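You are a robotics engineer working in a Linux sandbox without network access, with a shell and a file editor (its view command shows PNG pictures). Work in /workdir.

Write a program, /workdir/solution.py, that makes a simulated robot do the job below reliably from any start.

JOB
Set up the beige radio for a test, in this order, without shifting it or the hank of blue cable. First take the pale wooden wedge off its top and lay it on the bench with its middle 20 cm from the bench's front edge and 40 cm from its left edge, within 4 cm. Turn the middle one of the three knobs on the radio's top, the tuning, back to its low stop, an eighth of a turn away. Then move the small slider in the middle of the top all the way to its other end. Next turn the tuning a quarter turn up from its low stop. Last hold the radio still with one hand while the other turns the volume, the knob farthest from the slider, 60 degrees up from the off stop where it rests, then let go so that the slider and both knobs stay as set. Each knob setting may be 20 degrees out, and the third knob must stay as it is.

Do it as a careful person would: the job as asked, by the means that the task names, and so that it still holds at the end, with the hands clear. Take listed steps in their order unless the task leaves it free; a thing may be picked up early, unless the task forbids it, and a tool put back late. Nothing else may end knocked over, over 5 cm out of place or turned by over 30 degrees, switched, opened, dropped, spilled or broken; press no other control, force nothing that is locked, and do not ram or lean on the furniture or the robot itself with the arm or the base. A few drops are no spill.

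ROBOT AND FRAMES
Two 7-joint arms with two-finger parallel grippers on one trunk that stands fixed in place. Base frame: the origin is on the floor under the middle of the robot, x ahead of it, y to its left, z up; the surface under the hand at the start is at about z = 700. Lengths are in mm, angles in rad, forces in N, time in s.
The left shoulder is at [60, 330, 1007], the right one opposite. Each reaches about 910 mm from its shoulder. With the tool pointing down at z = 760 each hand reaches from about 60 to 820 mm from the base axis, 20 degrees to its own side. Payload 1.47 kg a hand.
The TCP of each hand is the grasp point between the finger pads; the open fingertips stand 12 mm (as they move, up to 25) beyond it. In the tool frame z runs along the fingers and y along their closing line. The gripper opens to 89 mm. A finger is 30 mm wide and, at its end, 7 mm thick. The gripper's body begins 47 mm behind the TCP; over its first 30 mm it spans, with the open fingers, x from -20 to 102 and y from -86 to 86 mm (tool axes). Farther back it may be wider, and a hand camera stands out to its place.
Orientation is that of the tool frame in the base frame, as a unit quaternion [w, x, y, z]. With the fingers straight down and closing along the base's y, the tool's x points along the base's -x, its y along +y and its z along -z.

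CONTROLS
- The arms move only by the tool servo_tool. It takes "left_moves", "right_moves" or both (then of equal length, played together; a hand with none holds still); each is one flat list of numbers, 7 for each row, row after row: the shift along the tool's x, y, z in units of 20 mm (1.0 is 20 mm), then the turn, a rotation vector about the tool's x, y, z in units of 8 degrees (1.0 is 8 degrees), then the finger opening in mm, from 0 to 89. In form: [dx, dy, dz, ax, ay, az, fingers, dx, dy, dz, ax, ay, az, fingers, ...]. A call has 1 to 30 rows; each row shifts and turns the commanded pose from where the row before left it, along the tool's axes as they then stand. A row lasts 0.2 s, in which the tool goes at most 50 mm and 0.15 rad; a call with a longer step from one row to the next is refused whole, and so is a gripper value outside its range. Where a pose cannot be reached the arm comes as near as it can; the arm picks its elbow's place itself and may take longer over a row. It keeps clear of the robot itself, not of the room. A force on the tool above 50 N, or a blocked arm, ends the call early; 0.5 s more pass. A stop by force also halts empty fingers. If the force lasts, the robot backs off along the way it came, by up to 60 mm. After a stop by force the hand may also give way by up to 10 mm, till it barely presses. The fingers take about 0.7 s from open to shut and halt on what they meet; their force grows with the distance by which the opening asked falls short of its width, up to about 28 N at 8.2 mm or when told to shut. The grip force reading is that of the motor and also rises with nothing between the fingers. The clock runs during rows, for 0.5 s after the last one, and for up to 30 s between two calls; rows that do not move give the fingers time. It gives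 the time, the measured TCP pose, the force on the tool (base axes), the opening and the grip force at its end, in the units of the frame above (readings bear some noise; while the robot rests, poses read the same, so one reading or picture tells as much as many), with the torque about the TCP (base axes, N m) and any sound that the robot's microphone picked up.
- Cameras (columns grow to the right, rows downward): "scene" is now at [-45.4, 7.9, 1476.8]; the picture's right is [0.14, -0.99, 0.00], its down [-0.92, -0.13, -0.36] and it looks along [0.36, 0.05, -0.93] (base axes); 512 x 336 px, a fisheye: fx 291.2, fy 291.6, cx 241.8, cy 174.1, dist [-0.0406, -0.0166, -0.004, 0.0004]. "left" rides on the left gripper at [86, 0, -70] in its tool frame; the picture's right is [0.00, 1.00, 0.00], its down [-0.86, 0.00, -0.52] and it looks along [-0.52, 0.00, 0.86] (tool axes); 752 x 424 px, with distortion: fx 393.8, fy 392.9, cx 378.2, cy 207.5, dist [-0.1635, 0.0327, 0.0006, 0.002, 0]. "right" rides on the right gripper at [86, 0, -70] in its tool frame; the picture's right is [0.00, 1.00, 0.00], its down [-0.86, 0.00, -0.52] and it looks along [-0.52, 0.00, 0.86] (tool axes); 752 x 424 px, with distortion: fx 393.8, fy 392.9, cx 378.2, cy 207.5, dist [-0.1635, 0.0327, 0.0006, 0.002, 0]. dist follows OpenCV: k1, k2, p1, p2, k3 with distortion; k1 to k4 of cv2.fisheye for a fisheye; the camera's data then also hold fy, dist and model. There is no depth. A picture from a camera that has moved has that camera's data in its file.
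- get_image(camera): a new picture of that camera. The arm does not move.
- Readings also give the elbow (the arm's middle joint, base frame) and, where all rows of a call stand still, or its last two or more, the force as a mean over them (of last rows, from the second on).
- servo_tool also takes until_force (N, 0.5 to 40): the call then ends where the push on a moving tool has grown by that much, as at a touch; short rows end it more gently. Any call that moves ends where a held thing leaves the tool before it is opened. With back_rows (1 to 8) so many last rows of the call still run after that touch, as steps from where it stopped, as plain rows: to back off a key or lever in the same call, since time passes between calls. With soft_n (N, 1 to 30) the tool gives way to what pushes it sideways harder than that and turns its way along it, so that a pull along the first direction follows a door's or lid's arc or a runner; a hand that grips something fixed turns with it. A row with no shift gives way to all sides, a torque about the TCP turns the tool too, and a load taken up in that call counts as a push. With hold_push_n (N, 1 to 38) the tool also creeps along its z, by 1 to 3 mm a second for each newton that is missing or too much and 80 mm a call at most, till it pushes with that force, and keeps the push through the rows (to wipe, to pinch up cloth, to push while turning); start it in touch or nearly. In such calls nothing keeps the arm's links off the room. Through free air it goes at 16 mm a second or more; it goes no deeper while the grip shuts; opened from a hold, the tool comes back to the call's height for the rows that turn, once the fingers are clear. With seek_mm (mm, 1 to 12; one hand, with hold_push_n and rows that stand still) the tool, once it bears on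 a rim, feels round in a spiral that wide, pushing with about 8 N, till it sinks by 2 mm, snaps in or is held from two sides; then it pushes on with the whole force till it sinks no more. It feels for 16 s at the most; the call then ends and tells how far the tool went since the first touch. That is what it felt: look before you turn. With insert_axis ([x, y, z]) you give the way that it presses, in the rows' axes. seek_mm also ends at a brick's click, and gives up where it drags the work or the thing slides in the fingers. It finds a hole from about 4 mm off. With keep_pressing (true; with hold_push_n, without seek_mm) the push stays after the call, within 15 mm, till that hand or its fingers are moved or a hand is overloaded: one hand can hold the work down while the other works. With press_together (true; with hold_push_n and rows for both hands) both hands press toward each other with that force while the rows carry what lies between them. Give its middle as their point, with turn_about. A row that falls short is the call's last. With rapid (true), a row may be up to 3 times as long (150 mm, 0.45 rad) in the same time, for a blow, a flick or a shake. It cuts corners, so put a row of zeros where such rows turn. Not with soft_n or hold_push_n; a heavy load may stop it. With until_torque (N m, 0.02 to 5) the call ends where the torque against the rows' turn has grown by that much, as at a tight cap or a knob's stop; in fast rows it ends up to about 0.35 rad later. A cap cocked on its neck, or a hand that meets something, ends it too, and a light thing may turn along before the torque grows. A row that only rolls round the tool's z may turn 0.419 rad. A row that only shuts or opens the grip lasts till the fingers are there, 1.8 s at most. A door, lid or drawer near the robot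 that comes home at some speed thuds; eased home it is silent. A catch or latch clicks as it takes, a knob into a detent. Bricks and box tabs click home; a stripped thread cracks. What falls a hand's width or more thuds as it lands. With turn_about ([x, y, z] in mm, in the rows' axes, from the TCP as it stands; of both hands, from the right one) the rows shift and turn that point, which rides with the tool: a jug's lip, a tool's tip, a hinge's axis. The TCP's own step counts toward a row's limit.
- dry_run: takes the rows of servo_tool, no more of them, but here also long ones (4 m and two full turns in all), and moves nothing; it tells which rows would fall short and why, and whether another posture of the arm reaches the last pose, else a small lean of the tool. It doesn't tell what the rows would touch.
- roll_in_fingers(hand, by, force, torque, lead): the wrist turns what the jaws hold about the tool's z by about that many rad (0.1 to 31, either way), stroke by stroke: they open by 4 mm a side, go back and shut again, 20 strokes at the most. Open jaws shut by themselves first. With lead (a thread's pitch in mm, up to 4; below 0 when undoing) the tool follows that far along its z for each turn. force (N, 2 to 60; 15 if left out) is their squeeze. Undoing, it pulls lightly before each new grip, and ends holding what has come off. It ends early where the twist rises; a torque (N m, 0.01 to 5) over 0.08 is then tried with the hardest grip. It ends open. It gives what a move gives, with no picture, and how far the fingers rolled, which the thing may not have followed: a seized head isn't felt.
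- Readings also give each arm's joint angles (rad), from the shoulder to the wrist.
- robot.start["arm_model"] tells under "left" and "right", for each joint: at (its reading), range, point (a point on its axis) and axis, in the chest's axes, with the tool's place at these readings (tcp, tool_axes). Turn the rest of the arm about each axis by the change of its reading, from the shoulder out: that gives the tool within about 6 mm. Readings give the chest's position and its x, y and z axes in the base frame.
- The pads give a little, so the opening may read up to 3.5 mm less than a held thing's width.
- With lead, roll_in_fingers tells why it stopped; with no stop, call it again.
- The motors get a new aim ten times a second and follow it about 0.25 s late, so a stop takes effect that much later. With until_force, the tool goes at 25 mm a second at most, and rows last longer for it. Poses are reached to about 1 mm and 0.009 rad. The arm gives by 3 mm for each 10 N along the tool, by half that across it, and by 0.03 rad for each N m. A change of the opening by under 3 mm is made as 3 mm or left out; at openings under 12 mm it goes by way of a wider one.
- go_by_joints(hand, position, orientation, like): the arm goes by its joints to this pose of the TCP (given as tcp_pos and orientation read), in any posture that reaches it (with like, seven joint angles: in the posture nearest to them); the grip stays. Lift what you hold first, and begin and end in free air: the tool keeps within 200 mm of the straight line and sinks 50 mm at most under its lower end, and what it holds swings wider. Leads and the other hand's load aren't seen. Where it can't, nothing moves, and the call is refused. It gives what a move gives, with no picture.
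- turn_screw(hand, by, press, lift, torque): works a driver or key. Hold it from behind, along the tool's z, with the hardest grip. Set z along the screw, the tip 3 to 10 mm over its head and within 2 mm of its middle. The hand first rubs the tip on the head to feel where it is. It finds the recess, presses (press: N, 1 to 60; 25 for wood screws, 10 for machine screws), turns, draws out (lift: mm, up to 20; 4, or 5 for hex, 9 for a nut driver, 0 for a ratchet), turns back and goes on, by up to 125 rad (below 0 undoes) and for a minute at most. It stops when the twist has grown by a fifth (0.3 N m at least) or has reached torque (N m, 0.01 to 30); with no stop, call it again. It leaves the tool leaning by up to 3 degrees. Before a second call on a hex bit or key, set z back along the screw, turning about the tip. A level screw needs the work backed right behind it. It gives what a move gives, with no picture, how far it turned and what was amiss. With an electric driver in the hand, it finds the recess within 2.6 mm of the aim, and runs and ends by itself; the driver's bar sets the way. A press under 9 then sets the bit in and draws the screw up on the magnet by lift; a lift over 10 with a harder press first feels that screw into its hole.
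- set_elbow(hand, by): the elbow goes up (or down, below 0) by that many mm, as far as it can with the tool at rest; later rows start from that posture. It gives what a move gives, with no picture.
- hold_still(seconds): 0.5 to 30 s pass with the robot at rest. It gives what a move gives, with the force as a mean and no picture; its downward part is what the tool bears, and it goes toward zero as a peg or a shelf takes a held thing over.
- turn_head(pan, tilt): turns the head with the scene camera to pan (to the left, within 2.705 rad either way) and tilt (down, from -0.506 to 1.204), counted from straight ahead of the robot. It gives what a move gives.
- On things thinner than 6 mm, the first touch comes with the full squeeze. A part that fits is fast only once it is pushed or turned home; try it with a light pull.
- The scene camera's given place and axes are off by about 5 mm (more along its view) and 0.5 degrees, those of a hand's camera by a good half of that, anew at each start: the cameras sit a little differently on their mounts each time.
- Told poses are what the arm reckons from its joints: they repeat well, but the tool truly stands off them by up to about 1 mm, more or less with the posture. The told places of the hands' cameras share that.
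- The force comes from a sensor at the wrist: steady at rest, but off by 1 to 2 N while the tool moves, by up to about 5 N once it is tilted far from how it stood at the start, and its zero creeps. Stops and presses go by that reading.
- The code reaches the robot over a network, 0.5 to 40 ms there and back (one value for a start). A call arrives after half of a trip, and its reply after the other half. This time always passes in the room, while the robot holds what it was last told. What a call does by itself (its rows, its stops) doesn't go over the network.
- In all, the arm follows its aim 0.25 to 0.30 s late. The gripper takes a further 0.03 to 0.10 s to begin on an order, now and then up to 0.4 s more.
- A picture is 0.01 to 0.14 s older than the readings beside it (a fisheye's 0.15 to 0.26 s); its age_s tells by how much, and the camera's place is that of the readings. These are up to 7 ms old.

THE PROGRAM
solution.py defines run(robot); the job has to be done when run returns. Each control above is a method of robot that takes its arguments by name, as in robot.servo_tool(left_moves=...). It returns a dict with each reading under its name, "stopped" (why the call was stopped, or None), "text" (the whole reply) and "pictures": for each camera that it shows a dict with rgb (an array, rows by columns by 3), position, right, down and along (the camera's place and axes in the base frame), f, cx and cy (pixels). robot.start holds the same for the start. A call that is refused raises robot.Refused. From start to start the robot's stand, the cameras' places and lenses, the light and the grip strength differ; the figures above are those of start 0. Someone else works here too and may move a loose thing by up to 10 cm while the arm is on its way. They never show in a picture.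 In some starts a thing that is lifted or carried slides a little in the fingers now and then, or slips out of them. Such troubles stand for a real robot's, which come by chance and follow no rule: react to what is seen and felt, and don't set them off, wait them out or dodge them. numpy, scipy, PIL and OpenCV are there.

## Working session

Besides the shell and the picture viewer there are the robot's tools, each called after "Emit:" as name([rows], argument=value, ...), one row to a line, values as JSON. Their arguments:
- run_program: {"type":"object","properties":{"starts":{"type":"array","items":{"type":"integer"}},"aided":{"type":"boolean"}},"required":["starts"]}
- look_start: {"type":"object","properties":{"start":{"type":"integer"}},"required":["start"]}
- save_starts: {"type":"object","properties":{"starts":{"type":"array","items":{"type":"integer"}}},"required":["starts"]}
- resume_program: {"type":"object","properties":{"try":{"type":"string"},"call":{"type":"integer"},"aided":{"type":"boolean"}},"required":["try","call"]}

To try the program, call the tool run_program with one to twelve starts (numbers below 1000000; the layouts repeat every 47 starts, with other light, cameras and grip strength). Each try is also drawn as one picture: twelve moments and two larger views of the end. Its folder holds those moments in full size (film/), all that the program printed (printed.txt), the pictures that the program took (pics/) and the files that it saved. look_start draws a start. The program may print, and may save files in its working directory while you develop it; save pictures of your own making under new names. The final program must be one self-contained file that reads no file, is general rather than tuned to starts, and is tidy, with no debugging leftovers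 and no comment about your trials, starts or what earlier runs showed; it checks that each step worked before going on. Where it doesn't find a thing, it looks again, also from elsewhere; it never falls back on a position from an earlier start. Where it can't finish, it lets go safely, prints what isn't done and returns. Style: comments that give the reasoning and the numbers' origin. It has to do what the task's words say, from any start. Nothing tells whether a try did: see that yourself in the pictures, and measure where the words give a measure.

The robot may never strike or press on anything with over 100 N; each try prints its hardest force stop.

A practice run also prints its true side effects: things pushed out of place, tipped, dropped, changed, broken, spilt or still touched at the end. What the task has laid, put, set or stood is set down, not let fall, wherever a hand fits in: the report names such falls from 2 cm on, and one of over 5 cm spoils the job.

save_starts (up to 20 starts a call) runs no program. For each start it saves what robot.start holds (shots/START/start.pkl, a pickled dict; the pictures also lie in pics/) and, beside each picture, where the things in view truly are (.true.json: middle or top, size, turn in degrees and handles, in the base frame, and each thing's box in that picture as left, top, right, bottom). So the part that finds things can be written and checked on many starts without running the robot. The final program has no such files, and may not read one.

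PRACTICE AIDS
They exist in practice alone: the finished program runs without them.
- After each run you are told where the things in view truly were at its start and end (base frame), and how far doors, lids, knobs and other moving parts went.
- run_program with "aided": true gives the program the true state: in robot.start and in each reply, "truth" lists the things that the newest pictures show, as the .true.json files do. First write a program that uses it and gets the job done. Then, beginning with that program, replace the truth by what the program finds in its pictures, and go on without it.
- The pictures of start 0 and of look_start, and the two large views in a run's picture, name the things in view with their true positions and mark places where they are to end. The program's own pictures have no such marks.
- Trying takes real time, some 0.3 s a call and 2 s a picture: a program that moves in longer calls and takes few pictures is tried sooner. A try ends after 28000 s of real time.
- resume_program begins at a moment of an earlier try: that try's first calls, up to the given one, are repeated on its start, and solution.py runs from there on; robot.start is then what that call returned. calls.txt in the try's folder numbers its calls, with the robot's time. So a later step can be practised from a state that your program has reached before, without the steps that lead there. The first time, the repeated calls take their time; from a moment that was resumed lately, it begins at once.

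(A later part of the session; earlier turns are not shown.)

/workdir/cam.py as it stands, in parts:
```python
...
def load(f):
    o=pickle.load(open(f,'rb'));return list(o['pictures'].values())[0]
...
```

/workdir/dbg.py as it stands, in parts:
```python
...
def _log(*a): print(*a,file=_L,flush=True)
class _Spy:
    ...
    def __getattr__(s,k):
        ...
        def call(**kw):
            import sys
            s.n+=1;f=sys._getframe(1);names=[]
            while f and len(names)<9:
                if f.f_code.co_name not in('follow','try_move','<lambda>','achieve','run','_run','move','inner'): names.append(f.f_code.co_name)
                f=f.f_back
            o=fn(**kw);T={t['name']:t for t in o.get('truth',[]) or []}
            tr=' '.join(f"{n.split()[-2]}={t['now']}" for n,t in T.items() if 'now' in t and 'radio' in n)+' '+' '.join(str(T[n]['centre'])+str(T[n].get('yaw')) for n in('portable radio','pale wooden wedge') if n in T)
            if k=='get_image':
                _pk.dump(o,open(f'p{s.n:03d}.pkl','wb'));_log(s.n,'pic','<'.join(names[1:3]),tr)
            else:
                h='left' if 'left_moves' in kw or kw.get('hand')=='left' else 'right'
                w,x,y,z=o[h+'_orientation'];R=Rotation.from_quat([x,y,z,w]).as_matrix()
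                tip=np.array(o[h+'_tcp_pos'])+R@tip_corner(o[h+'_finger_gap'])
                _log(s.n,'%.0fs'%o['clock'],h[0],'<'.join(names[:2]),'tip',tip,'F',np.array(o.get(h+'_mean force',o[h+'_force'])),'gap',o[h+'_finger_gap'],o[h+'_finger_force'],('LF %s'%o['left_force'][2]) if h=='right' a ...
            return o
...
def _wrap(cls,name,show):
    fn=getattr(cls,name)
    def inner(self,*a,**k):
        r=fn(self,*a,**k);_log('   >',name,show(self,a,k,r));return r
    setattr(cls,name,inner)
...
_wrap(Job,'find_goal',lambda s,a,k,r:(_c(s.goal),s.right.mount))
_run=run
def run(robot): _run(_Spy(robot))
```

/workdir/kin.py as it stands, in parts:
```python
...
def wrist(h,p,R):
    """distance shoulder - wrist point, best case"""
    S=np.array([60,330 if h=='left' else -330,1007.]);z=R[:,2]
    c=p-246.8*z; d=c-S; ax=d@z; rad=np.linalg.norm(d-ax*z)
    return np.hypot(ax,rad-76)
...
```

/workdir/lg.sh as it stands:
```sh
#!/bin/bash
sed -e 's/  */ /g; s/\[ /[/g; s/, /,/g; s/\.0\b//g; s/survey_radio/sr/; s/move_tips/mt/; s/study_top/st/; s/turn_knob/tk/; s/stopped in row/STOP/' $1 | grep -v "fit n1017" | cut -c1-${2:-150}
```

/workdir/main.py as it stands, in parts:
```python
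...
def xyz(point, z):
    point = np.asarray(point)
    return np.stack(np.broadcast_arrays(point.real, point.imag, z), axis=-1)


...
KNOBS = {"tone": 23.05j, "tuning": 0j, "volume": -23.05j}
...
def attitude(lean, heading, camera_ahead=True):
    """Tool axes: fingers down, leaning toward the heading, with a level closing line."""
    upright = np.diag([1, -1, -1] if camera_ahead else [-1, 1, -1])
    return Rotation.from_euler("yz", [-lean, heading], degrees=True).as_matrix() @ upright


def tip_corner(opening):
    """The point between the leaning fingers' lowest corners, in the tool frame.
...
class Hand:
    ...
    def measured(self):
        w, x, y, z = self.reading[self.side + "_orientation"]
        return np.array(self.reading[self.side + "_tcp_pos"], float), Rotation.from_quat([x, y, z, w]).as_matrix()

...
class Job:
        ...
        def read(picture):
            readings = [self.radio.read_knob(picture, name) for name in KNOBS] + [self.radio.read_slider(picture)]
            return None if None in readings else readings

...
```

```bash
cd /workdir; ls runs | tail -20; ./lg.sh runs/012_start43/log.txt | sed -n 1,400p | awk 'NR>60' | head -220
```

```text
008_start1
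008_start10
008_start11
008_start12
008_start3
008_start4
008_start5
008_start6
008_start7
008_start8
008_start9
009_start3
010_start3
011_start3
012_start40
012_start41
012_start42
012_start43
012_start44
012_start45
43 62s r grip<set_down tip [616.1 73.2 705.3] F [0.8 0.8 0.4] gap 58.4 25.5 
44 63s r feel<set_down tip [616.1 73.2 704.5] F [0.8 0.8 0.6] gap 58.4 24.9 
45 64s r feel<set_down tip [616.3 73. 703.2] F [0.6 0.7 0.5] gap 58.4 25.1 
46 66s r feel<set_down tip [616.3 73.2 702.2] F [0.5 0.7 0.5] gap 58.4 25.2 
47 67s r feel<set_down tip [616.2 73.2 701.3] F [0.6 0.4 0.8] gap 58.4 25.3 
48 68s r feel<set_down tip [616.4 73.3 701.1] F [0.5 0.3 2.5] gap 58.4 24.5 
49 69s r grip<let_go tip [613.3 72.1 702.4] F [0.6 0.4 1.1] gap 74.4 0 
50 71s r rise<let_go tip [613.1 72.1 762.2] F [0.5 0.6 0.8] gap 74.4 0.1 
51 73s r rise<misplaced_wedge tip [613.8 72. 847.6] F [0.4 0.6 0.8] gap 74 0.2 
52 74s r look_at<misplaced_wedge tip [565.2 49.5 874.3] F [0.1 0.8 0.1] gap 88.8 0.1 
53 pic look_at<misplaced_wedge 
 > fit n294 0.97 617.8,74.8 295.7
 > fit n278 0.72 822.6,-138.9 90
54 80s r rise<change_posture tip [565.1 49.3 971.8] F [0.5 0.5 0.2] gap 88.8 0.2 
55 83s r change_posture<face tip [719.3 -48.2 970.6] F [0.6 0.4 0.3] gap 88.8 0.1 [-0.346,0.712,0.853,1.501,0.175,0.627,-1.075]
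56 84s r look_at<st tip [768.9 -119. 845. ] F [0.8 -0.2 0.2] gap 88.8 0.1 
57 pic look_at<st 
 > fit n828 0.96 790.5,-66.3 -0.4
 > fit n97 0.86 790.5,-43.5 174.5
 > read_knob ('tone',0.6)
58 86s r look_at<st tip [768.8 -118.9 845.1] F [0.5 0.3 0.6] gap 88.8 0.2 
59 pic look_at<st 
 > fit n828 0.96 790.5,-66.3 -0.4
 > fit n97 0.92 790.5,-66.4 131.9
 > read_knob ('tuning',44.4)
60 88s r mt<tk tip [790.7 -66.6 829.4] F [0.6 0.2 0.6] gap 20.8 0 
61 90s r mt<lower_tips tip [790.7 -66.7 803.9] F [0.5 0.1 0.6] gap 20.8 0 
62 92s r grip<tk tip [790.8 -66.9 804. ] F [0.8 0. 0.8] gap 12 3.7 
63 94s r swing<tk tip [790.4 -67.2 804. ] F [1.8 -1. 0.7] gap 12 2.8 
64 96s r grip<tk tip [790.2 -66.2 803.8] F [0.7 -0. 0.4] gap 21.2 0 
65 97s r swing<tk tip [790.5 -66.6 803.9] F [0.5 0.1 0.6] gap 21.2 0.1 
66 98s r grip<tk tip [790.6 -66.7 803.9] F [0.9 0.2 0.7] gap 12.4 5.4 
67 101s r swing<tk tip [790.3 -67. 804.2] F [0.5 0. 0.9] gap 12 4.8 
68 102s r grip<tk tip [790.3 -66.9 804.2] F [0.4 0.2 0.6] gap 21.2 0.1 
69 104s r swing<tk tip [790.3 -66.4 804. ] F [0.9 0.4 0.5] gap 21.2 0 
70 105s r grip<tk tip [790.3 -66.4 804.1] F [0.7 0.4 0.4] gap 12 5.4 
71 107s r swing<tk tip [790.3 -66.8 804.4] F [0.7 -0.1 0.9] gap 12 5.4 
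72 108s r grip<tk tip [790.3 -66.8 804.3] F [0.6 -0. 0.5] gap 21.2 0 
73 110s r grip<let_go tip [790.2 -66.8 804.3] F [0.6 0. 0.5] gap 21.2 0.1 
74 111s r rise<let_go tip [790.2 -66.4 864.2] F [0.5 0.3 0.5] gap 21.2 0.2 
75 113s r look_at<st tip [769.1 -119.7 845.6] F [0.5 -0. 0.6] gap 88.8 0.1 
76 pic look_at<st 
 > fit n828 0.96 789.9,-66.1 -0.5
 > fit n97 0.92 789.5,-66.2 176.8
 > read_knob ('tuning',1.7)
77 115s r rise<change_posture tip [769.1 -119.4 971.8] F [0.6 0.3 0.6] gap 88.8 0.1 
78 118s r change_posture<face tip [714.2 -45. 971.3] F [1.3 1.8 -0.1] gap 88.8 0 [0.997,0.595,-0.684,1.538,0.141,0.572,0.417]
79 120s r look_at<st tip [741.3 -19.4 854.4] F [1.1 1.1 -0.2] gap 88.8 0 
80 pic look_at<st 
 > fit n828 0.96 789.7,-66.5 -0.5
 > fit n58 0.71 789.6,-4.8 -0.4
 > read_slider -0.7,61.7
81 121s r mt<push_slider tip [789.6 9.7 829.9] F [0.7 1.1 0.1] gap 0 15.9 
82 124s r mt<lower_tips tip [789.7 9.4 802.1] F [0.6 1. -0. ] gap 0 15.9 
83 128s r mt<push_slider tip [789.6 -6. 802. ] F [1.2 2. -0.4] gap 0 15.9 
84 130s r feel<push_slider tip [789.7 -6.2 802. ] F [0.5 1.8 -0.2] gap 0 16.2 
85 131s r feel<push_slider tip [789.6 -6.5 802. ] F [1.7 3.6 -0.6] gap 0 16.1 
86 133s r push_slider<move_slider tip [789.5 -4.4 802.1] F [0.6 1. -0.1] gap 0 15.9 
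87 135s r rise<let_go tip [789.8 -4.1 862.4] F [0.7 1. 0.1] gap 0 16.1 
88 136s r look_at<st tip [740.9 -20.4 854.8] F [0.3 0.7 0.1] gap 88.8 0.1 
89 pic look_at<st 
 > fit n828 0.96 789.9,-66.4 -0.6
 > fit n58 0.75 789.7,-16.5 -1.4
 > read_slider -0.7,49.9
90 139s r rise<change_posture tip [741.7 -20.4 971.9] F [0.3 0.9 0.2] gap 88.8 0.1 
91 142s r change_posture<face tip [719.4 -47.8 970.6] F [1. 0.2 0.5] gap 88.8 0.2 [-0.351,0.712,0.86,1.508,0.166,0.614,-1.068]
92 144s r look_at<st tip [768.2 -119.3 845.2] F [1.1 0.1 0.2] gap 88.8 0 
93 pic look_at<st 
 > fit n828 0.96 789.8,-66.3 -0.5
 > fit n97 0.92 789.5,-66.4 174.8
 > read_knob ('tuning',2.6)
94 145s r mt<tk tip [789.9 -66.3 829.4] F [0.9 0.1 0.6] gap 21.6 0.1 
95 148s r mt<lower_tips tip [789.7 -66.1 804.3] F [0.8 -0.1 0.3] gap 21.6 0 
96 149s r grip<tk tip [789.9 -66.3 804.4] F [1.4 -0.1 0.4] gap 12 4.4 
97 152s r swing<tk tip [789.8 -66.5 804.7] F [1. 0.3 0.8] gap 12 3.9 
98 153s r grip<tk tip [789.7 -66.5 804.2] F [0.9 0.2 0.6] gap 21.2 0 
99 155s r swing<tk tip [789.4 -66.5 804. ] F [0.6 -0.3 0.3] gap 21.2 0.1 
100 156s r grip<tk tip [789.3 -66.5 804. ] F [0.8 -0.4 0.1] gap 12 5 
101 159s r swing<tk tip [789.6 -66.7 804. ] F [1.1 0.6 0.7] gap 12 4.8 
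102 160s r grip<tk tip [789.6 -66.7 803.9] F [1.1 0.4 0.6] gap 21.2 0.1 
103 162s r swing<tk tip [789.6 -67. 804.6] F [0.6 -0.2 0.5] gap 21.2 0 
104 164s r grip<tk tip [789.5 -66.9 804.6] F [0.7 -0.1 0.4] gap 12 4.5 
105 166s r swing<tk tip [789.6 -66.9 804.6] F [0.8 0.1 0.3] gap 12 4.6 
106 168s r grip<tk tip [789.6 -66.9 804.5] F [0.7 -0.1 0.3] gap 20.8 0.1 
107 169s r swing<tk tip [789.7 -67. 803.7] F [0.9 0.2 0.4] gap 20.8 0.1 
108 171s r grip<tk tip [789.8 -67.1 803.8] F [1. -0.2 0.6] gap 12 4.9 
109 173s r swing<tk tip [789.5 -67.1 804.2] F [0.9 0.4 0.4] gap 12 5 
110 175s r grip<tk tip [789.5 -67. 804.1] F [0.8 0.4 0.3] gap 21.2 0 
111 176s r grip<let_go tip [789.5 -67. 804.1] F [0.8 0.3 0.3] gap 21.2 0.1 
112 178s r rise<let_go tip [789.8 -67.1 863.9] F [0.9 0.4 0.4] gap 21.2 0.1 
113 179s r look_at<st tip [768.5 -119.1 846.1] F [0.6 0.4 0.5] gap 88.8 0 
114 pic look_at<st 
 > fit n828 0.96 789.5,-66 -0.6
 > fit n97 0.92 789.5,-66.2 90.9
 > read_knob ('tuning',86.5)
115 180s r look_at<st tip [767.5 -142.3 846. ] F [0.7 -0.3 0.4] gap 88.8 0 
116 pic look_at<st 
 > fit n828 0.96 789.4,-66.1 -0.6
 > fit n97 0.93 788.9,-89.4 176.4
 > read_knob ('volume',-0.9)
117 185s l change_posture<hold_radio tip [706.2 148.8 971.4] F [0.5 -1.3 -0.1] gap 88.8 0.1 [0.031,0.333,0.257,1.815,-0.044,0.396,-0.08]
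118 187s l mt<hold_radio tip [790.2 65.6 839.1] F [0.7 -1.4 0.3] gap 29.6 0 
119 190s l mt<lower_tips tip [790.6 65.8 802.6] F [0.3 -1.1 0.1] gap 29.6 0 
120 192s l feel<hold_radio tip [790.7 65.7 801.8] F [0.5 -1.2 -0.1] gap 29.6 0 
121 193s l feel<hold_radio tip [790.3 66. 800.7] F [0.4 -1.3 -0.1] gap 29.6 0 
122 194s l feel<hold_radio tip [790.4 66.1 800.4] F [0.3 -1.2 1. ] gap 29.6 0 
123 195s l feel<hold_radio tip [790.4 66.1 800.4] F [-0.5 -1. 2.9] gap 29.6 0.1 
124 196s l feel<hold_radio tip [790.4 66.1 800.4] F [-0.4 -1. 2.9] gap 29.6 0.2 
125 197s l feel<hold_radio tip [790.5 66. 800.4] F [-1.1 -0.7 3.9] gap 29.6 0 
126 198s l feel<hold_radio tip [790.6 65.9 800.4] F [-2.6 -0.1 5.9] gap 29.6 0.3 
127 199s l feel<hold_radio tip [790.6 65.9 800.4] F [-2.5 -0.1 5.9] gap 29.6 0.4 
128 201s l feel<hold_radio tip [790.8 65.9 800.4] F [-3.1 0.2 6.9] gap 29.6 0 
129 202s l feel<hold_radio tip [790.8 65.9 800.3] F [-2.4 -0.6 7.4] gap 29.6 0.8 
130 203s l feel<hold_radio tip [790.9 65.9 800.3] F [-3.1 -0.2 8.4] gap 29.6 0.2 
131 204s r look_at<st tip [767.3 -142.1 846.2] F [0.9 -0.2 0.5] gap 88.8 0.1 LF 8.3 
132 pic look_at<st 
 > fit n828 0.96 789.5,-66.1 -0.7
 > fit n97 0.93 788.9,-89.3 178.5
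 > read_knob ('volume',-1)
133 206s r mt<tk tip [788.7 -89.7 830.1] F [0.7 -0.1 0.9] gap 20.8 0 LF 9.1 
134 208s r mt<lower_tips tip [788.9 -90.2 804.4] F [0.8 -0.1 0.5] gap 20.8 0.1 LF 9.4 
135 210s r grip<tk tip [789.1 -90.6 804.8] F [2.1 -0.4 0.5] gap 12 2.1 LF 9.3 
136 212s r swing<tk tip [789.3 -90.1 805.2] F [2.2 -0.1 0.6] gap 12 3.2 LF 9.4 
137 214s r grip<tk tip [788.6 -90. 804.5] F [1.2 -0.1 0.5] gap 20.8 0.1 LF 9.2 
138 216s r swing<tk tip [788.8 -90.3 804.7] F [0.8 -0.1 0.4] gap 20.8 0.1 LF 9.3 
139 217s r grip<tk tip [789. -90.7 805.1] F [2.5 -0.1 0.5] gap 11.6 9.8 LF 9.2 
140 220s r swing<tk tip [788.7 -90.3 805.1] F [2.2 0.1 2.4] gap 11.6 9.7 LF 9.3 
141 221s r grip<tk tip [788.4 -90.5 804.4] F [1. 0. 0.8] gap 20.8 0 LF 9.1 
142 223s r swing<tk tip [787.9 -90.2 805.1] F [0.8 -0.3 0.6] gap 20.8 0 LF 9 
143 224s r grip<tk tip [788.2 -90.8 805.3] F [2.5 -0.4 0.3] gap 11.6 2.4 LF 9.3 
144 227s r swing<tk tip [788. -90.4 805.2] F [2.6 -0.1 0.5] gap 11.6 2.9 LF 9 
145 228s r grip<tk tip [787.8 -90.4 805.5] F [1.2 0.3 0.5] gap 20.8 0 LF 9.2 
146 229s r grip<let_go tip [787.7 -90.4 805.5] F [1.1 0.4 0.5] gap 20.8 0 LF 8.9 
147 231s r rise<let_go tip [788.1 -90.1 865.1] F [1. 0.1 0.7] gap 20.8 0 LF 9 
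148 232s r look_at<st tip [766.1 -142.5 846.4] F [0.8 -0.3 0.4] gap 88.8 0 LF 9.7 
149 pic look_at<st 
 > fit n828 0.90 788.7,-65.9 -1.3
 > fit n97 0.92 788.5,-89.3 109.8
 > read_knob ('volume',70.7)
150 234s l rise<hold_radio tip [790.7 66.8 829.8] F [0.2 -1.1 0.3] gap 29.6 0.1 
151 235s l mt<hold_radio tip [791.5 66.5 839.1] F [0.4 -1.2 0. ] gap 29.6 0 
152 238s l mt<lower_tips tip [791.5 66.3 802.3] F [0.5 -1.3 0.3] gap 29.6 0 
153 240s l feel<hold_radio tip [791.5 66.5 801.3] F [0.6 -1.4 0.3] gap 29.6 0 
154 241s l feel<hold_radio tip [791.4 66.6 800.4] F [0.6 -1.5 0.6] gap 29.6 0 
155 242s l feel<hold_radio tip [791.5 66.5 800.4] F [0.6 -1.5 1.9] gap 29.6 0.3 
156 243s l feel<hold_radio tip [791.5 66.5 800.4] F [0. -1.3 3.6] gap 29.6 0.2 
157 244s l feel<hold_radio tip [791.5 66.5 800.4] F [-0.7 -1. 4.6] gap 29.6 0.2 
158 245s l feel<hold_radio tip [791.5 66.5 800.4] F [-1.4 -0.7 5.7] gap 29.6 0.2 
159 246s l feel<hold_radio tip [791.6 66.5 800.4] F [-2. -0.5 6.7] gap 29.6 0.5 
160 247s l feel<hold_radio tip [791.6 66.5 800.4] F [-2.7 -0.2 7.7] gap 29.6 0.4 
161 249s l feel<hold_radio tip [791.7 66.5 800.3] F [-3.3 0. 8.7] gap 29.6 0.1 
162 250s r look_at<st tip [764.7 -141.6 846.1] F [0.9 0. 0.4] gap 88.8 0 LF 8.6 
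163 pic look_at<st 
 > fit n828 0.90 788.6,-65.9 -1.3
 > fit n97 0.91 788.4,-89.3 108.7
 > read_knob ('volume',68.2)
164 252s r mt<tk tip [786.7 -89.8 830.7] F [1.1 0.1 0.6] gap 20.4 0.1 LF 8.5 
165 254s r mt<lower_tips tip [787.1 -89. 805.6] F [1. -0. 0.5] gap 20.4 0.1 LF 8.3 
166 256s r grip<tk tip [787.6 -90.4 805.9] F [2.2 -1.1 0.9] gap 11.6 3.3 LF 8.6 
167 257s r swing<tk tip [787.9 -90.7 805.7] F [3.5 -2.1 2. ] gap 11.6 2.3 LF 8.5 
168 259s r grip<tk tip [787.1 -90.1 805.3] F [1. -0.4 0.8] gap 20.8 0.1 LF 8.4 
169 260s r grip<let_go tip [787.1 -90.1 805.3] F [0.7 -0.2 0.7] gap 20.8 0.1 LF 8.4 
170 261s r rise<let_go tip [786.8 -90.6 865.3] F [0.6 -0.2 0.7] gap 20.8 0 LF 8.3 
171 263s r look_at<st tip [765.2 -141.7 846.7] F [0.8 -0.3 0.7] gap 88.4 0.1 LF 8.4 
172 pic look_at<st 
 > fit n828 0.90 788,-65.9 -1.4
 > fit n97 0.92 787.7,-89.2 114.8
 > read_knob ('volume',63)
173 266s l rise<set_volume tip [790.8 66. 960.3] F [0.5 -1.1 0.6] gap 29.6 0.2 
174 268s l set_volume<<module> tip [648.6 319.6 960.4] F [0.3 -0.8 0. ] gap 29.6 0 
175 271s r rise<change_posture tip [765. -141.9 972.3] F [0.9 -0.1 0.6] gap 88.4 0.1 
176 273s r change_posture<face tip [713.4 -44. 971.3] F [0.7 0.3 0.2] gap 88.4 0 [1.012,0.602,-0.702,1.534,0.14,0.579,0.436]
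177 275s r look_at<st tip [740.4 -44.5 854. ] F [0.8 0.5 0.1] gap 88.4 0 
178 pic look_at<st 
 > fit n828 0.90 788.1,-66 -1.3
 > fit n97 0.94 788.6,-43.4 177.3
 > read_knob ('tone',0.1)
 > fit n97 0.97 788.3,-66.5 91.1
 > read_knob ('tuning',87.7)
 > fit n97 0.92 788,-89.4 117.1
 > read_knob ('volume',63.7)
 > fit n58 0.71 788.7,-16.3 1.9
 > read_slider -0.5,49.7
179 277s r look_at<misplaced_wedge tip [565.3 49.9 874.2] F [0.3 0.2 0.1] gap 88.4 0.1 
180 pic look_at<misplaced_wedge 
 > fit n294 0.97 617.6,74.6 295.8
 > fit n278 0.72 618.8,75.1 111.2
181 282s r rise<let_go tip [565.1 49.9 934.3] F [0.6 -0.1 0.1] gap 88.4 0 
182 284s r rise<withdraw tip [565.4 49.9 971.4] F [0.7 0.3 0.4] gap 88.4 0 
```

```bash
cd /workdir; cat kin.py; ls shots | head -50; python3 - <<'E'
import json,glob
for s in sorted(glob.glob('shots/*'),key=lambda p:int(p.split('/')[-1]))[:40]:
    fs=glob.glob(s+'/pics/*scene*.true.json')+glob.glob(s+'/*scene*.true.json')
    if not fs: continue
    d=json.load(open(fs[0]))
    if isinstance(d,dict): d=d.get('things',d.get('truth',d))
    out=[]
    for t in d:
        if t['name'] in('portable radio','pale wooden wedge') or 'cable' in t['name'] or 'slider' in t['name']:
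            out.append(f"{t['name'][-8:]} {t.get('centre')} {t.get('yaw','')} {t.get('now','')}")
    print(s.split('/')[-1],' | '.join(out))
E
```

```text
import numpy as np,pickle
from lib import *
from scipy.optimize import least_squares
M=pickle.load(open('shots/0/start.pkl','rb'))['arm_model']
def fk(h,q):
    m=M[h];R=np.eye(3);t=np.zeros(3)
    for a,p,qq,q0 in zip(m['axis'],m['point'],q,m['at']):
        a=np.array(a)/np.linalg.norm(a);Ri=rv(a*(qq-q0));p=np.array(p)
        t=R@(p-Ri@p)+t;R=R@Ri
    return R@np.array(m['tcp'])+t+[0,0,1007],R@np.array(m['tool_axes']).T
def ik(h,p,R,q0=None):
    m=M[h];lo,hi=np.array(m['range']).T
    q0=np.array(m['at'] if q0 is None else q0)
    def f(q):
        pp,RR=fk(h,q); return np.r_[pp-p,200*Rot.from_matrix(R.T@RR).as_rotvec(),0.05*(q-q0)]
    r=least_squares(f,q0,bounds=(lo,hi)); return r.x,np.linalg.norm(r.fun[:6])
def wrist(h,p,R):
    """distance shoulder - wrist point, best case"""
    S=np.array([60,330 if h=='left' else -330,1007.]);z=R[:,2]
    c=p-246.8*z; d=c-S; ax=d@z; rad=np.linalg.norm(d-ax*z)
    return np.hypot(ax,rad-76)
if __name__=='__main__':
    np.set_printoptions(precision=2,suppress=True)
    for h,p in [('right',[791,-67,813]),('right',[791,-90,813]),('right',[790,-5,813]),('left',[816,50,813]),('right',[691,-17,813]),('right',[741,-67,813]),('right',[741,-117,813]),('left',[790,110,813])]:
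        p=np.array(p,float);S=np.array([60,330 if h=='left' else -330]);az=np.degrees(np.arctan2(*(p[:2]-S)[::-1]))
        print(h,p,round(az),[(l,round(wrist(h,p,orient(0,l,az)))) for l in (0,5,10,15,20,25,30,40)])
    for l in (10,15,20,25):
      for roll in (0,90,-90):
        print(l,roll,ik('right',np.array([791,-67,813.]),orient(roll,l,20)))
0
1
10
11
12
13
14
15
16
17
18
19
2
20
21
22
23
24
25
26
27
28
29
3
30
31
32
33
34
35
36
37
38
39
4
5
6
7
8
9
0 en wedge [716.0, 100.0, 806.0] -90.0  | e slider [690.0, 45.0, 803.0]  0.0 | le radio [715.0, 46.0, 756.0] -90.0 
1 en wedge [766.0, 0.0, 806.0] -90.0  | e slider [740.0, -55.0, 803.0]  0.0 | le radio [765.0, -54.0, 756.0] -90.0 
2 en wedge [716.0, 50.0, 806.0] -90.0  | e slider [690.0, -5.0, 803.0]  0.0 | le radio [715.0, -5.0, 756.0] -90.0 
3 en wedge [816.0, 50.0, 806.0] -90.0  | e slider [790.0, -5.0, 803.0]  0.0 | le radio [815.0, -4.0, 756.0] -90.0 
4 en wedge [766.0, 50.0, 806.0] -90.0  | e slider [740.0, -5.0, 803.0]  0.0 | le radio [765.0, -5.0, 756.0] -90.0 
5 en wedge [716.0, 100.0, 806.0] -90.0  | e slider [690.0, 45.0, 803.0]  0.0 | le radio [715.0, 45.0, 756.0] -90.0 
6 en wedge [766.0, 0.0, 806.0] -90.0  | e slider [740.0, -55.0, 803.0]  0.0 | le radio [765.0, -55.0, 756.0] -90.0 
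7 en wedge [716.0, 50.0, 806.0] -90.0  | e slider [690.0, -5.0, 803.0]  0.0 | le radio [715.0, -5.0, 756.0] -90.0 
8 en wedge [816.0, 50.0, 806.0] -90.0  | e slider [790.0, -5.0, 803.0]  0.0 | le radio [815.0, -5.0, 756.0] -90.0 
9 en wedge [766.0, 50.0, 806.0] -90.0  | e slider [740.0, -5.0, 803.0]  0.0 | le radio [765.0, -5.0, 756.0] -90.0 
10 en wedge [716.0, 100.0, 806.0] -90.0  | e slider [690.0, 45.0, 803.0]  0.0 | le radio [715.0, 45.0, 756.0] -90.0 
11 en wedge [766.0, 0.0, 806.0] -90.0  | e slider [740.0, -55.0, 803.0]  0.0 | le radio [765.0, -55.0, 756.0] -90.0 
12 en wedge [716.0, 50.0, 806.0] -90.0  | e slider [690.0, -5.0, 803.0]  0.0 | le radio [715.0, -4.0, 756.0] -90.0 
13 en wedge [816.0, 50.0, 806.0] -90.0  | e slider [790.0, -5.0, 803.0]  0.0 | le radio [815.0, -5.0, 756.0] -90.0 
14 en wedge [766.0, 50.0, 806.0] -90.0  | e slider [740.0, -5.0, 803.0]  0.0 | le radio [765.0, -4.0, 756.0] -90.0 
15 en wedge [716.0, 100.0, 806.0] -90.0  | e slider [690.0, 45.0, 803.0]  0.0 | le radio [715.0, 45.0, 756.0] -90.0 
16 en wedge [766.0, 0.0, 806.0] -90.0  | e slider [740.0, -55.0, 803.0]  0.0 | le radio [765.0, -55.0, 756.0] -90.0 
17 en wedge [716.0, 50.0, 806.0] -90.0  | e slider [690.0, -5.0, 803.0]  0.0 | le radio [715.0, -5.0, 756.0] -90.0 
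18 en wedge [816.0, 50.0, 806.0] -90.0  | e slider [790.0, -5.0, 803.0]  0.0 | le radio [815.0, -5.0, 756.0] -90.0 
19 en wedge [766.0, 50.0, 806.0] -90.0  | e slider [740.0, -5.0, 803.0]  0.0 | le radio [765.0, -5.0, 756.0] -90.0 
20 en wedge [716.0, 100.0, 806.0] -90.0  | e slider [690.0, 45.0, 803.0]  0.0 | le radio [715.0, 45.0, 756.0] -90.0 
21 en wedge [766.0, 0.0, 806.0] -90.0  | e slider [740.0, -55.0, 803.0]  0.0 | le radio [765.0, -54.0, 756.0] -90.0 
22 en wedge [716.0, 50.0, 806.0] -90.0  | e slider [690.0, -5.0, 803.0]  0.0 | le radio [715.0, -5.0, 756.0] -90.0 
23 en wedge [816.0, 50.0, 806.0] -90.0  | e slider [790.0, -5.0, 803.0]  0.0 | le radio [815.0, -5.0, 756.0] -90.0 
24 en wedge [766.0, 50.0, 806.0] -90.0  | e slider [740.0, -5.0, 803.0]  0.0 | le radio [765.0, -5.0, 756.0] -90.0 
25 en wedge [716.0, 100.0, 806.0] -90.0  | e slider [690.0, 45.0, 803.0]  0.0 | le radio [715.0, 46.0, 756.0] -90.0 
26 en wedge [766.0, 0.0, 806.0] -90.0  | e slider [740.0, -55.0, 803.0]  0.0 | le radio [765.0, -54.0, 756.0] -90.0 
27 en wedge [716.0, 50.0, 806.0] -90.0  | e slider [690.0, -5.0, 803.0]  0.0 | le radio [715.0, -4.0, 756.0] -90.0 
28 en wedge [816.0, 50.0, 806.0] -90.0  | e slider [790.0, -5.0, 803.0]  0.0 | le radio [815.0, -5.0, 756.0] -90.0 
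29 en wedge [766.0, 50.0, 806.0] -90.0  | e slider [740.0, -5.0, 803.0]  0.0 | le radio [765.0, -5.0, 756.0] -90.0 
30 en wedge [716.0, 50.0, 806.0] -90.0  | e slider [690.0, -5.0, 803.0]  0.0 | le radio [715.0, -5.0, 756.0] -90.0 
31 en wedge [816.0, 50.0, 806.0] -90.0  | le radio [815.0, -5.0, 756.0] -90.0 
32 en wedge [766.0, 50.0, 806.0] -90.0  | e slider [740.0, -5.0, 803.0]  0.0 | le radio [765.0, -5.0, 756.0] -90.0 
33 en wedge [816.0, 50.0, 806.0] -90.0  | e slider [790.0, -5.0, 803.0]  0.0 | le radio [815.0, -5.0, 756.0] -90.0 
34 en wedge [766.0, 50.0, 806.0] -90.0  | le radio [765.0, -5.0, 756.0] -90.0 
35 en wedge [816.0, 50.0, 806.0] -90.0  | e slider [790.0, -5.0, 803.0]  0.0 | le radio [815.0, -4.0, 756.0] -90.0 
36 en wedge [766.0, 50.0, 806.0] -90.0  | e slider [740.0, -5.0, 803.0]  0.0 | le radio [765.0, -4.0, 756.0] -90.0 
37 en wedge [816.0, 50.0, 806.0] -90.0  | le radio [815.0, -5.0, 756.0] -90.0 
38 en wedge [766.0, 50.0, 806.0] -90.0  | e slider [740.0, -5.0, 803.0]  0.0 | le radio [765.0, -4.0, 756.0] -90.0 
39 en wedge [816.0, 50.0, 806.0] -90.0  | le radio [815.0, -5.0, 756.0] -90.0 
```

```bash
cd /workdir; cat > reach.py <<'E'
import numpy as np,main as m
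from kin import wrist
np.set_printoptions(precision=0,suppress=True)
def w(h,pt,z,ax,op): return wrist(h,m.xyz(pt,z)-ax@m.tip_corner(op),ax)
for X in (690,740,790,815,840):
  for Y in (-117,-67,-17,33):
    k=X+1j*Y
    r=[w('right',k+m.KNOBS[n],z,m.attitude(45,h),21) for n in('tuning','volume') for h,z in((57,804),(80,804),(80,830))]
    print(X,Y,np.array(r),'slider',round(w('right',k+77j,802,m.attitude(35,0),0)),'wedge',round(w('right',k+25+117j,802,m.attitude(55,0),60)),'hold',round(w('left',k+132j,800,m.attitude(35,-20),30)),'goal',round(w('right',k-181+137j,700,m.attitude(55,25),58)))
E
python3 reach.py
```

```text
690 -117 [468. 525. 525. 465. 523. 524.] slider 501 wedge 503 hold 500 goal 370
690 -67 [478. 530. 530. 473. 527. 527.] slider 527 wedge 531 hold 478 goal 399
690 -17 [493. 541. 540. 485. 535. 535.] slider 556 wedge 562 hold 460 goal 431
690 33 [511. 555. 554. 502. 548. 548.] slider 588 wedge 596 hold 447 goal 466
740 -117 [517. 574. 575. 514. 573. 574.] slider 545 wedge 545 hold 545 goal 407
740 -67 [527. 580. 580. 522. 577. 577.] slider 569 wedge 572 hold 525 goal 433
740 -17 [540. 589. 589. 533. 584. 584.] slider 596 wedge 601 hold 508 goal 463
740 33 [557. 602. 602. 549. 596. 596.] slider 626 wedge 632 hold 495 goal 496
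790 -117 [567. 624. 625. 564. 623. 624.] slider 590 wedge 589 hold 590 goal 445
790 -67 [575. 629. 629. 571. 627. 627.] slider 612 wedge 613 hold 571 goal 470
790 -17 [588. 638. 638. 582. 634. 634.] slider 638 wedge 641 hold 556 goal 498
790 33 [604. 650. 650. 596. 644. 644.] slider 666 wedge 671 hold 544 goal 529
815 -117 [592. 649. 649. 589. 648. 649.] slider 612 wedge 611 hold 613 goal 464
815 -67 [600. 654. 654. 596. 651. 652.] slider 634 wedge 635 hold 595 goal 488
815 -17 [612. 662. 662. 606. 658. 658.] slider 659 wedge 661 hold 580 goal 516
815 33 [627. 674. 674. 619. 668. 668.] slider 687 wedge 690 hold 569 goal 546
840 -117 [616. 674. 674. 614. 673. 673.] slider 635 wedge 633 hold 636 goal 484
840 -67 [624. 679. 679. 620. 676. 676.] slider 657 wedge 656 hold 618 goal 508
840 -17 [636. 687. 687. 630. 683. 683.] slider 681 wedge 682 hold 604 goal 534
840 33 [650. 698. 698. 643. 693. 693.] slider 707 wedge 710 hold 593 goal 564
```

```bash
cd /workdir; python3 - <<'E'
import re
s=open('dbg.py').read()
s=s.replace("""                _log(s.n,'%.0fs'""","""                _txt=[l for l in o['text'].splitlines() if not l.startswith(('left_','right_','clock','chest','head','truth'))]
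                if _txt and _VERB: _log('    TXT',' | '.join(_txt)[:300])
                _log(s.n,'%.0fs'""")
s=s.replace("_L=open","_VERB=True\n_L=open")
s=s.replace("""_run=run""","""_wrap(Hand,'follow',lambda s,a,k,r:'err %s rot %s'%(s.measured()[0]-s.place,1000*Rotation.from_matrix(s.measured()[1]@s.axes.T).as_rotvec()))
_run=run""")
open('dbg.py','w').write(s)
E
cat main.py dbg.py > solution.py
```

```text
(no output)
```

Emit:
run_program(starts=[43], aided=true)

```text
start 43: the program ran to its end; ended at 293 s after 191 calls; force stops 0; side effects: none; picture: runs/013_start43/film.png
truly, at the start (base frame, mm): pale wooden wedge middle [816.0, 50.0, 806.0], turned -90.0 degrees; repair bench top top [765.0, -152.0, 700.0], turned -90.0 degrees; radio tuning knob middle [791.0, -67.0, 806.0], turned to 45.0 degrees (shut 0.0, open 270.0); radio mode slider middle [790.0, -5.0, 803.0], slid to 0.0 (shut 0.0, open 12.0); portable radio middle [815.0, -5.0, 756.0], turned -90.0 degrees; radio volume knob middle [791.0, -90.0, 806.0], turned to 0.0 degrees (shut 0.0, open 270.0)
truly, at the end (base frame, mm): pale wooden wedge middle [619.0, 76.0, 706.0], turned -64.0 degrees; repair bench top top [765.0, -152.0, 700.0], turned -90.0 degrees; radio tuning knob middle [786.0, -67.0, 806.0], turned to 89.7 degrees (shut 0.0, open 270.0); radio mode slider middle [786.0, -17.0, 803.0], slid to 12.0 (shut 0.0, open 12.0); portable radio middle [812.0, -5.0, 756.0], turned -91.0 degrees; radio volume knob middle [786.0, -90.0, 806.0], turned to 66.5 degrees (shut 0.0, open 270.0); new four-inch woofer middle [760.0, 250.0, 724.0], turned -90.0 degrees; woofer screw middle [725.0, 379.0, 706.0], turned -14.0 degrees; radio tone knob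 middle [787.0, -44.0, 806.0], turned to 0.0 degrees (shut 0.0, open 270.0); woofer screw middle [746.0, 370.0, 706.0], turned 76.0 degrees; screw dish middle [740.0, 385.0, 710.0], turned -90.0 degrees; woofer screw middle [734.0, 402.0, 706.0], turned 124.0 degrees; woofer screw middle [757.0, 391.0, 706.0], turned 34.0 degrees; insulating tape middle [880.0, 320.0, 709.0], turned -90.0 degrees; blue cable hank middle [881.0, 55.0, 762.0], turned -91.0 degrees; sanding block middle [900.0, 405.0, 715.0], turned 0.0 degrees
truly, parts that move: radio tuning knob turns from 0 (shut) to 270 (open) degrees: 45 at the start, 0 to 89.7 on the way, 89.7 at the end; radio mode slider slides from 0 (shut) to 12 (open) mm: 0 at the start, 0 to 12 on the way, 12 at the end; radio volume knob turns from 0 (shut) to 270 (open) degrees: 0 at the start, 0 to 69.4 on the way, 66.5 at the end; radio tone knob turns from 0 (shut) to 270 (open) degrees: 0 at the start, 0 to 0 on the way, 0 at the end; left bench drawer slides from 0 (shut) to 280 (open) mm: 0 at the start, 0 to 0 on the way, 0 at the end
Tuning 89, volume 67, third knob moved by -1 degrees; slider 0.7 mm from its end.
The radio is set up.
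```

```bash
cd /workdir; ./lg.sh runs/013_start43/log.txt 230 | awk '/volume/{f=1} f' | grep -v "fit n97" | grep -v "l feel" | head -120
```

```text
4 pic find_radio<find_things tuning=45 mode=0 volume=0 tone=0 [815,-5,756]-90 [816,50,806]-90
 > fit n1357 0.63 793.4,-66 -0
 TXT right joints allow a turn about the tool's z of: [6.283,0]
5 8s r look_at<sr tip [724.9 -71.2 960.2] F [0.6 0.7 0. ] gap 88.8 0 
 > follow err [0.2 0.3 0.4] rot [-1.9 -0.3 -3.6]
6 pic look_at<sr tuning=45 mode=0 volume=0 tone=0 [815,-5,756]-90 [816,50,806]-90
 TXT right joints allow a turn about the tool's z of: [6.283,0]
7 9s r rise<change_posture tip [725. -71.5 980.9] F [-0.1 -0. 0. ] gap 88.8 0.2 
 > follow err [0.3 0. -0.4] rot [-2.3 1.6 -3.6]
8 12s r change_posture<face tip [722.7 -48. 970.6] F [0.4 -0.4 0.4] gap 88.8 0 [-0.339,0.726,0.852,1.477,0.164,0.641,-1.068]
 TXT right joints allow a turn about the tool's z of: [4.712,-2.094]
9 14s r look_at<sr tip [789.2 -94.7 844.7] F [0.5 -0.3 0.4] gap 88.8 0.1 
 > follow err [0.2 -0.4 -0.5] rot [-1.9 -2.3 -1.1]
10 pic look_at<sr tuning=45 mode=0 volume=0 tone=0 [815,-5,756]-90 [816,50,806]-90
 TXT right joints allow a turn about the tool's z of: [5.061,-2.443]
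11 16s r look_at<sr tip [759.4 -126.2 878.2] F [-0.1 -0.3 0.9] gap 88.8 0 
 > follow err [0.1 -0.2 -0. ] rot [4.6 0.4 -1.1]
12 pic look_at<sr tuning=45 mode=0 volume=0 tone=0 [815,-5,756]-90 [816,50,806]-90
 TXT right joints allow a turn about the tool's z of: [4.887,-2.443]
13 18s r rise<change_posture tip [759.3 -125.8 971.1] F [0.5 -0.1 0.7] gap 88.8 0 
 > follow err [0. 0.2 0. ] rot [4.6 0.4 -1.1]
14 20s r change_posture<face tip [718. -46.8 971.5] F [0.3 0.2 -0.1] gap 88.8 0.1 [1.018,0.614,-0.724,1.536,0.208,0.56,0.361]
 TXT right joints allow a turn about the tool's z of: [3.84,-6.283]
15 22s r look_at<sr tip [717.7 -40.8 873.2] F [0.4 0.6 0.5] gap 88.8 0 
 > follow err [-0.2 0.2 0.3] rot [-0. -0. 0.1]
16 pic look_at<sr tuning=45 mode=0 volume=0 tone=0 [815,-5,756]-90 [816,50,806]-90
 TXT right joints allow a turn about the tool's z of: [3.142,-4.538]
17 24s r look_at<sr tip [753.4 -40.8 840.6] F [0.5 0.9 -0.2] gap 88.8 0 
 > follow err [0.4 0.2 0.2] rot [1.8 -3.1 0.9]
18 pic look_at<sr tuning=45 mode=0 volume=0 tone=0 [815,-5,756]-90 [816,50,806]-90
 TXT right joints allow a turn about the tool's z of: [2.967,-3.84]
19 25s r look_at<sr tip [762.3 -40.5 937.2] F [0.1 0.1 0.3] gap 88.8 0.2 
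 > follow err [0.1 0.6 0.4] rot [-2.5 -2.8 1.5]
20 pic look_at<sr tuning=45 mode=0 volume=0 tone=0 [815,-5,756]-90 [816,50,806]-90
 > fit n828 0.70 791.3,-66.2 -0.3
 > fit n828 0.79 789.8,-66.8 -0
 > fit n828 0.42 789.8,-66.5 -0
 > fit n828 0.94 790.5,-66.5 -0.3
 > fit n828 0.94 790.6,-66.5 -0.2
 > fit n828 0.94 790.5,-66.5 -0.2
 > fit n828 0.94 790.5,-66.5 -0.3
 > measure_top 800.482176898169
 > fit n828 0.94 790.5,-66.5 -0.3
 TXT left joints allow a turn about the tool's z of: [1.222,-6.283]
21 29s l find_goal<find_things tip [409.4 379.6 1103.1] F [-0.2 -0.1 -0.2] gap 88.8 0 
 > follow err [0.1 -0.4 0. ] rot [-0.4 4.5 -2. ]
22 pic find_goal<find_things tuning=45 mode=0 volume=0 tone=0 [815,-5,756]-90 [816,50,806]-90
 TXT left joints allow a turn about the tool's z of: [0.698,-6.283]
23 31s l find_goal<find_things tip [389.1 469.7 1102.4] F [-0.3 0.7 -0. ] gap 88.8 0.1 
 > follow err [-0.2 -0.3 -0.7] rot [-0.4 4.5 -2. ]
24 pic find_goal<find_things tuning=45 mode=0 volume=0 tone=0 [815,-5,756]-90 [816,50,806]-90
 > fit n1300 0.80 413,472.8 0.5
 > find_goal ('616.7,74.6',array([-1.9,-0.6,5.3,0.5,-0.3,-2.1]))
 TXT right joints allow a turn about the tool's z of: [2.793,-4.014]
25 33s r look_at<misplaced_wedge tip [758.8 23.4 915.2] F [0.5 0.7 0.1] gap 88.8 0.1 
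 > follow err [-0.2 -0. 0.4] rot [-1.2 -0.4 3.8]
26 pic look_at<misplaced_wedge tuning=45 mode=0 volume=0 tone=0 [815,-5,756]-90 [816,50,806]-90
 > fit n828 0.94 790.4,-66.1 -0.2
 > fit n294 0.91 814.2,50.1 267.3
 TXT right joints allow a turn about the tool's z of: [2.618,-4.538]
27 35s r mt<pick_up tip [814.3 50.7 835.4] F [0.9 0.7 0.5] gap 68 0.1 
 > follow err [0. 0.5 -0. ] rot [2.6 -0.5 -1.4]
28 pic pick_up<move_wedge tuning=45 volume=0 tone=0 [815,-5,756]-90 [816,50,806]-90
 > fit n294 0.97 814.2,50.1 267.6
 TXT right joints allow a turn about the tool's z of: [2.618,-4.538]
29 39s r mt<lower_tips tip [813.3 50.3 804.8] F [0.6 0.5 0.3] gap 68 0 
 > follow err [0.6 0.1 0.4] rot [2.6 -0.5 -1.4]
 TXT right joints allow a turn about the tool's z of: [2.618,-4.538]
30 40s r feel<pick_up tip [813.1 50.2 803.5] F [0.7 0.7 0.3] gap 68 0 
 > follow err [0.4 -0. 0.1] rot [2.6 -0.5 -1.4]
 TXT right joints allow a turn about the tool's z of: [2.618,-4.538]
31 41s r feel<pick_up tip [813.4 50.4 802.5] F [0.7 0.8 0.4] gap 68 0.1 
 > follow err [0.7 0.2 0.1] rot [2.6 -0.5 -1.4]
 TXT right joints allow a turn about the tool's z of: [2.618,-4.538]
32 42s r feel<pick_up tip [813.1 50.5 801.5] F [0.8 0.7 0.3] gap 68 0.1 
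 > follow err [0.4 0.3 0.1] rot [2.6 -0.5 -1.4]
 TXT right joints allow a turn about the tool's z of: [2.618,-4.538]
33 44s r feel<pick_up tip [813. 50.5 800.6] F [0.7 0.8 0.5] gap 68 0 
 > follow err [0.3 0.3 0.2] rot [2.6 -0.5 -1.4]
 TXT right joints allow a turn about the tool's z of: [2.618,-4.538]
34 45s r feel<pick_up tip [813.2 50.7 799.9] F [0.7 0.7 1. ] gap 68 0.1 
 > follow err [0.5 0.5 0.5] rot [2.6 -0.5 -1.4]
 TXT right joints allow a turn about the tool's z of: [2.618,-4.538]
35 46s r feel<pick_up tip [813.1 50.8 799.8] F [0.9 0.6 2.4] gap 68 0.1 
 > follow err [0.4 0.6 1.4] rot [0.8 -1.4 -2.3]
 TXT right joints allow a turn about the tool's z of: [2.618,-4.538]
36 47s r mt<pick_up tip [811.3 50.5 802.7] F [0.8 0.7 0.3] gap 68 0.1 
 > follow err [0.5 0.2 0.1] rot [2.6 -0.5 -1.4]
 TXT right joints allow a turn about the tool's z of: [2.618,-4.538]
37 48s r grip<pick_up tip [812.8 50.5 801.7] F [0.7 0.8 0.2] gap 60 0.1 
 > follow err [0.5 0.2 0.1] rot [2.6 -0.5 -1.4]
 TXT right joints allow a turn about the tool's z of: [2.618,-4.538]
38 50s r grip<pick_up tip [813. 50.5 801.7] F [0.5 0.8 0.6] gap 58.4 24.8 
 > follow err [0.5 0.3 0.3] rot [2.6 -0.5 -1.4]
 TXT right joints allow a turn about the tool's z of: [2.618,-4.538]
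39 51s r move_wedge<lay_wedge tip [807.8 50.3 806.2] F [0.2 0.7 0. ] gap 58.4 25.2 
 > follow err [0.3 0.1 -0.2] rot [2.6 -0.5 -1.4]
 TXT right joints allow a turn about the tool's z of: [2.618,-4.538]
40 53s r move_wedge<lay_wedge tip [799.8 50.3 819.4] F [0.4 0.8 0.2] gap 58.4 24.6 
 > follow err [0.3 0. -0. ] rot [2.6 -0.5 -1.4]
 TXT right joints allow a turn about the tool's z of: [2.793,-5.061]
41 55s r move_wedge<lay_wedge tip [685.8 50.8 819.8] F [0.1 0.6 0.5] gap 58.4 24.9 
 > follow err [0.6 0.1 0.4] rot [2.6 -0.5 -1.4]
 TXT right joints allow a turn about the tool's z of: [5.061,-5.411]
42 57s r mt<move_wedge tip [617.1 74.8 717.9] F [0.1 0.7 0.4] gap 58 24.7 
 > follow err [0.3 0.1 0.1] rot [1.9 0.1 0.9]
 TXT right joints allow a turn about the tool's z of: [5.061,-5.411]
43 60s r set_down<let_go tip [616.9 74.8 705.3] F [0.5 0.7 0.6] gap 58 25.1 
 > follow err [0.1 0.1 0.7] rot [1.9 0.1 0.9]
 TXT right joints allow a turn about the tool's z of: [5.061,-5.411]
44 61s r grip<set_down tip [616.9 74.8 705.4] F [0.5 0.8 0.6] gap 58 24.6 
 > follow err [0.1 0.1 0.8] rot [1.9 0.1 0.9]
 TXT right joints allow a turn about the tool's z of: [5.061,-5.411]
45 62s r feel<set_down tip [617. 74.7 704.2] F [0.7 0.5 0.4] gap 58 25.3 
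 > follow err [0.2 -0. 0.6] rot [1.9 0.1 0.9]
 TXT right joints allow a turn about the tool's z of: [5.061,-5.411]
46 63s r feel<set_down tip [616.7 75.1 703.5] F [0.8 0.8 0.6] gap 58 25.2 
 > follow err [-0.1 0.4 0.9] rot [1.9 0.1 0.9]
 TXT right joints allow a turn about the tool's z of: [5.061,-5.411]
47 64s r feel<set_down tip [616.7 75. 703.4] F [0.8 0.7 2.4] gap 58 24.7 
```

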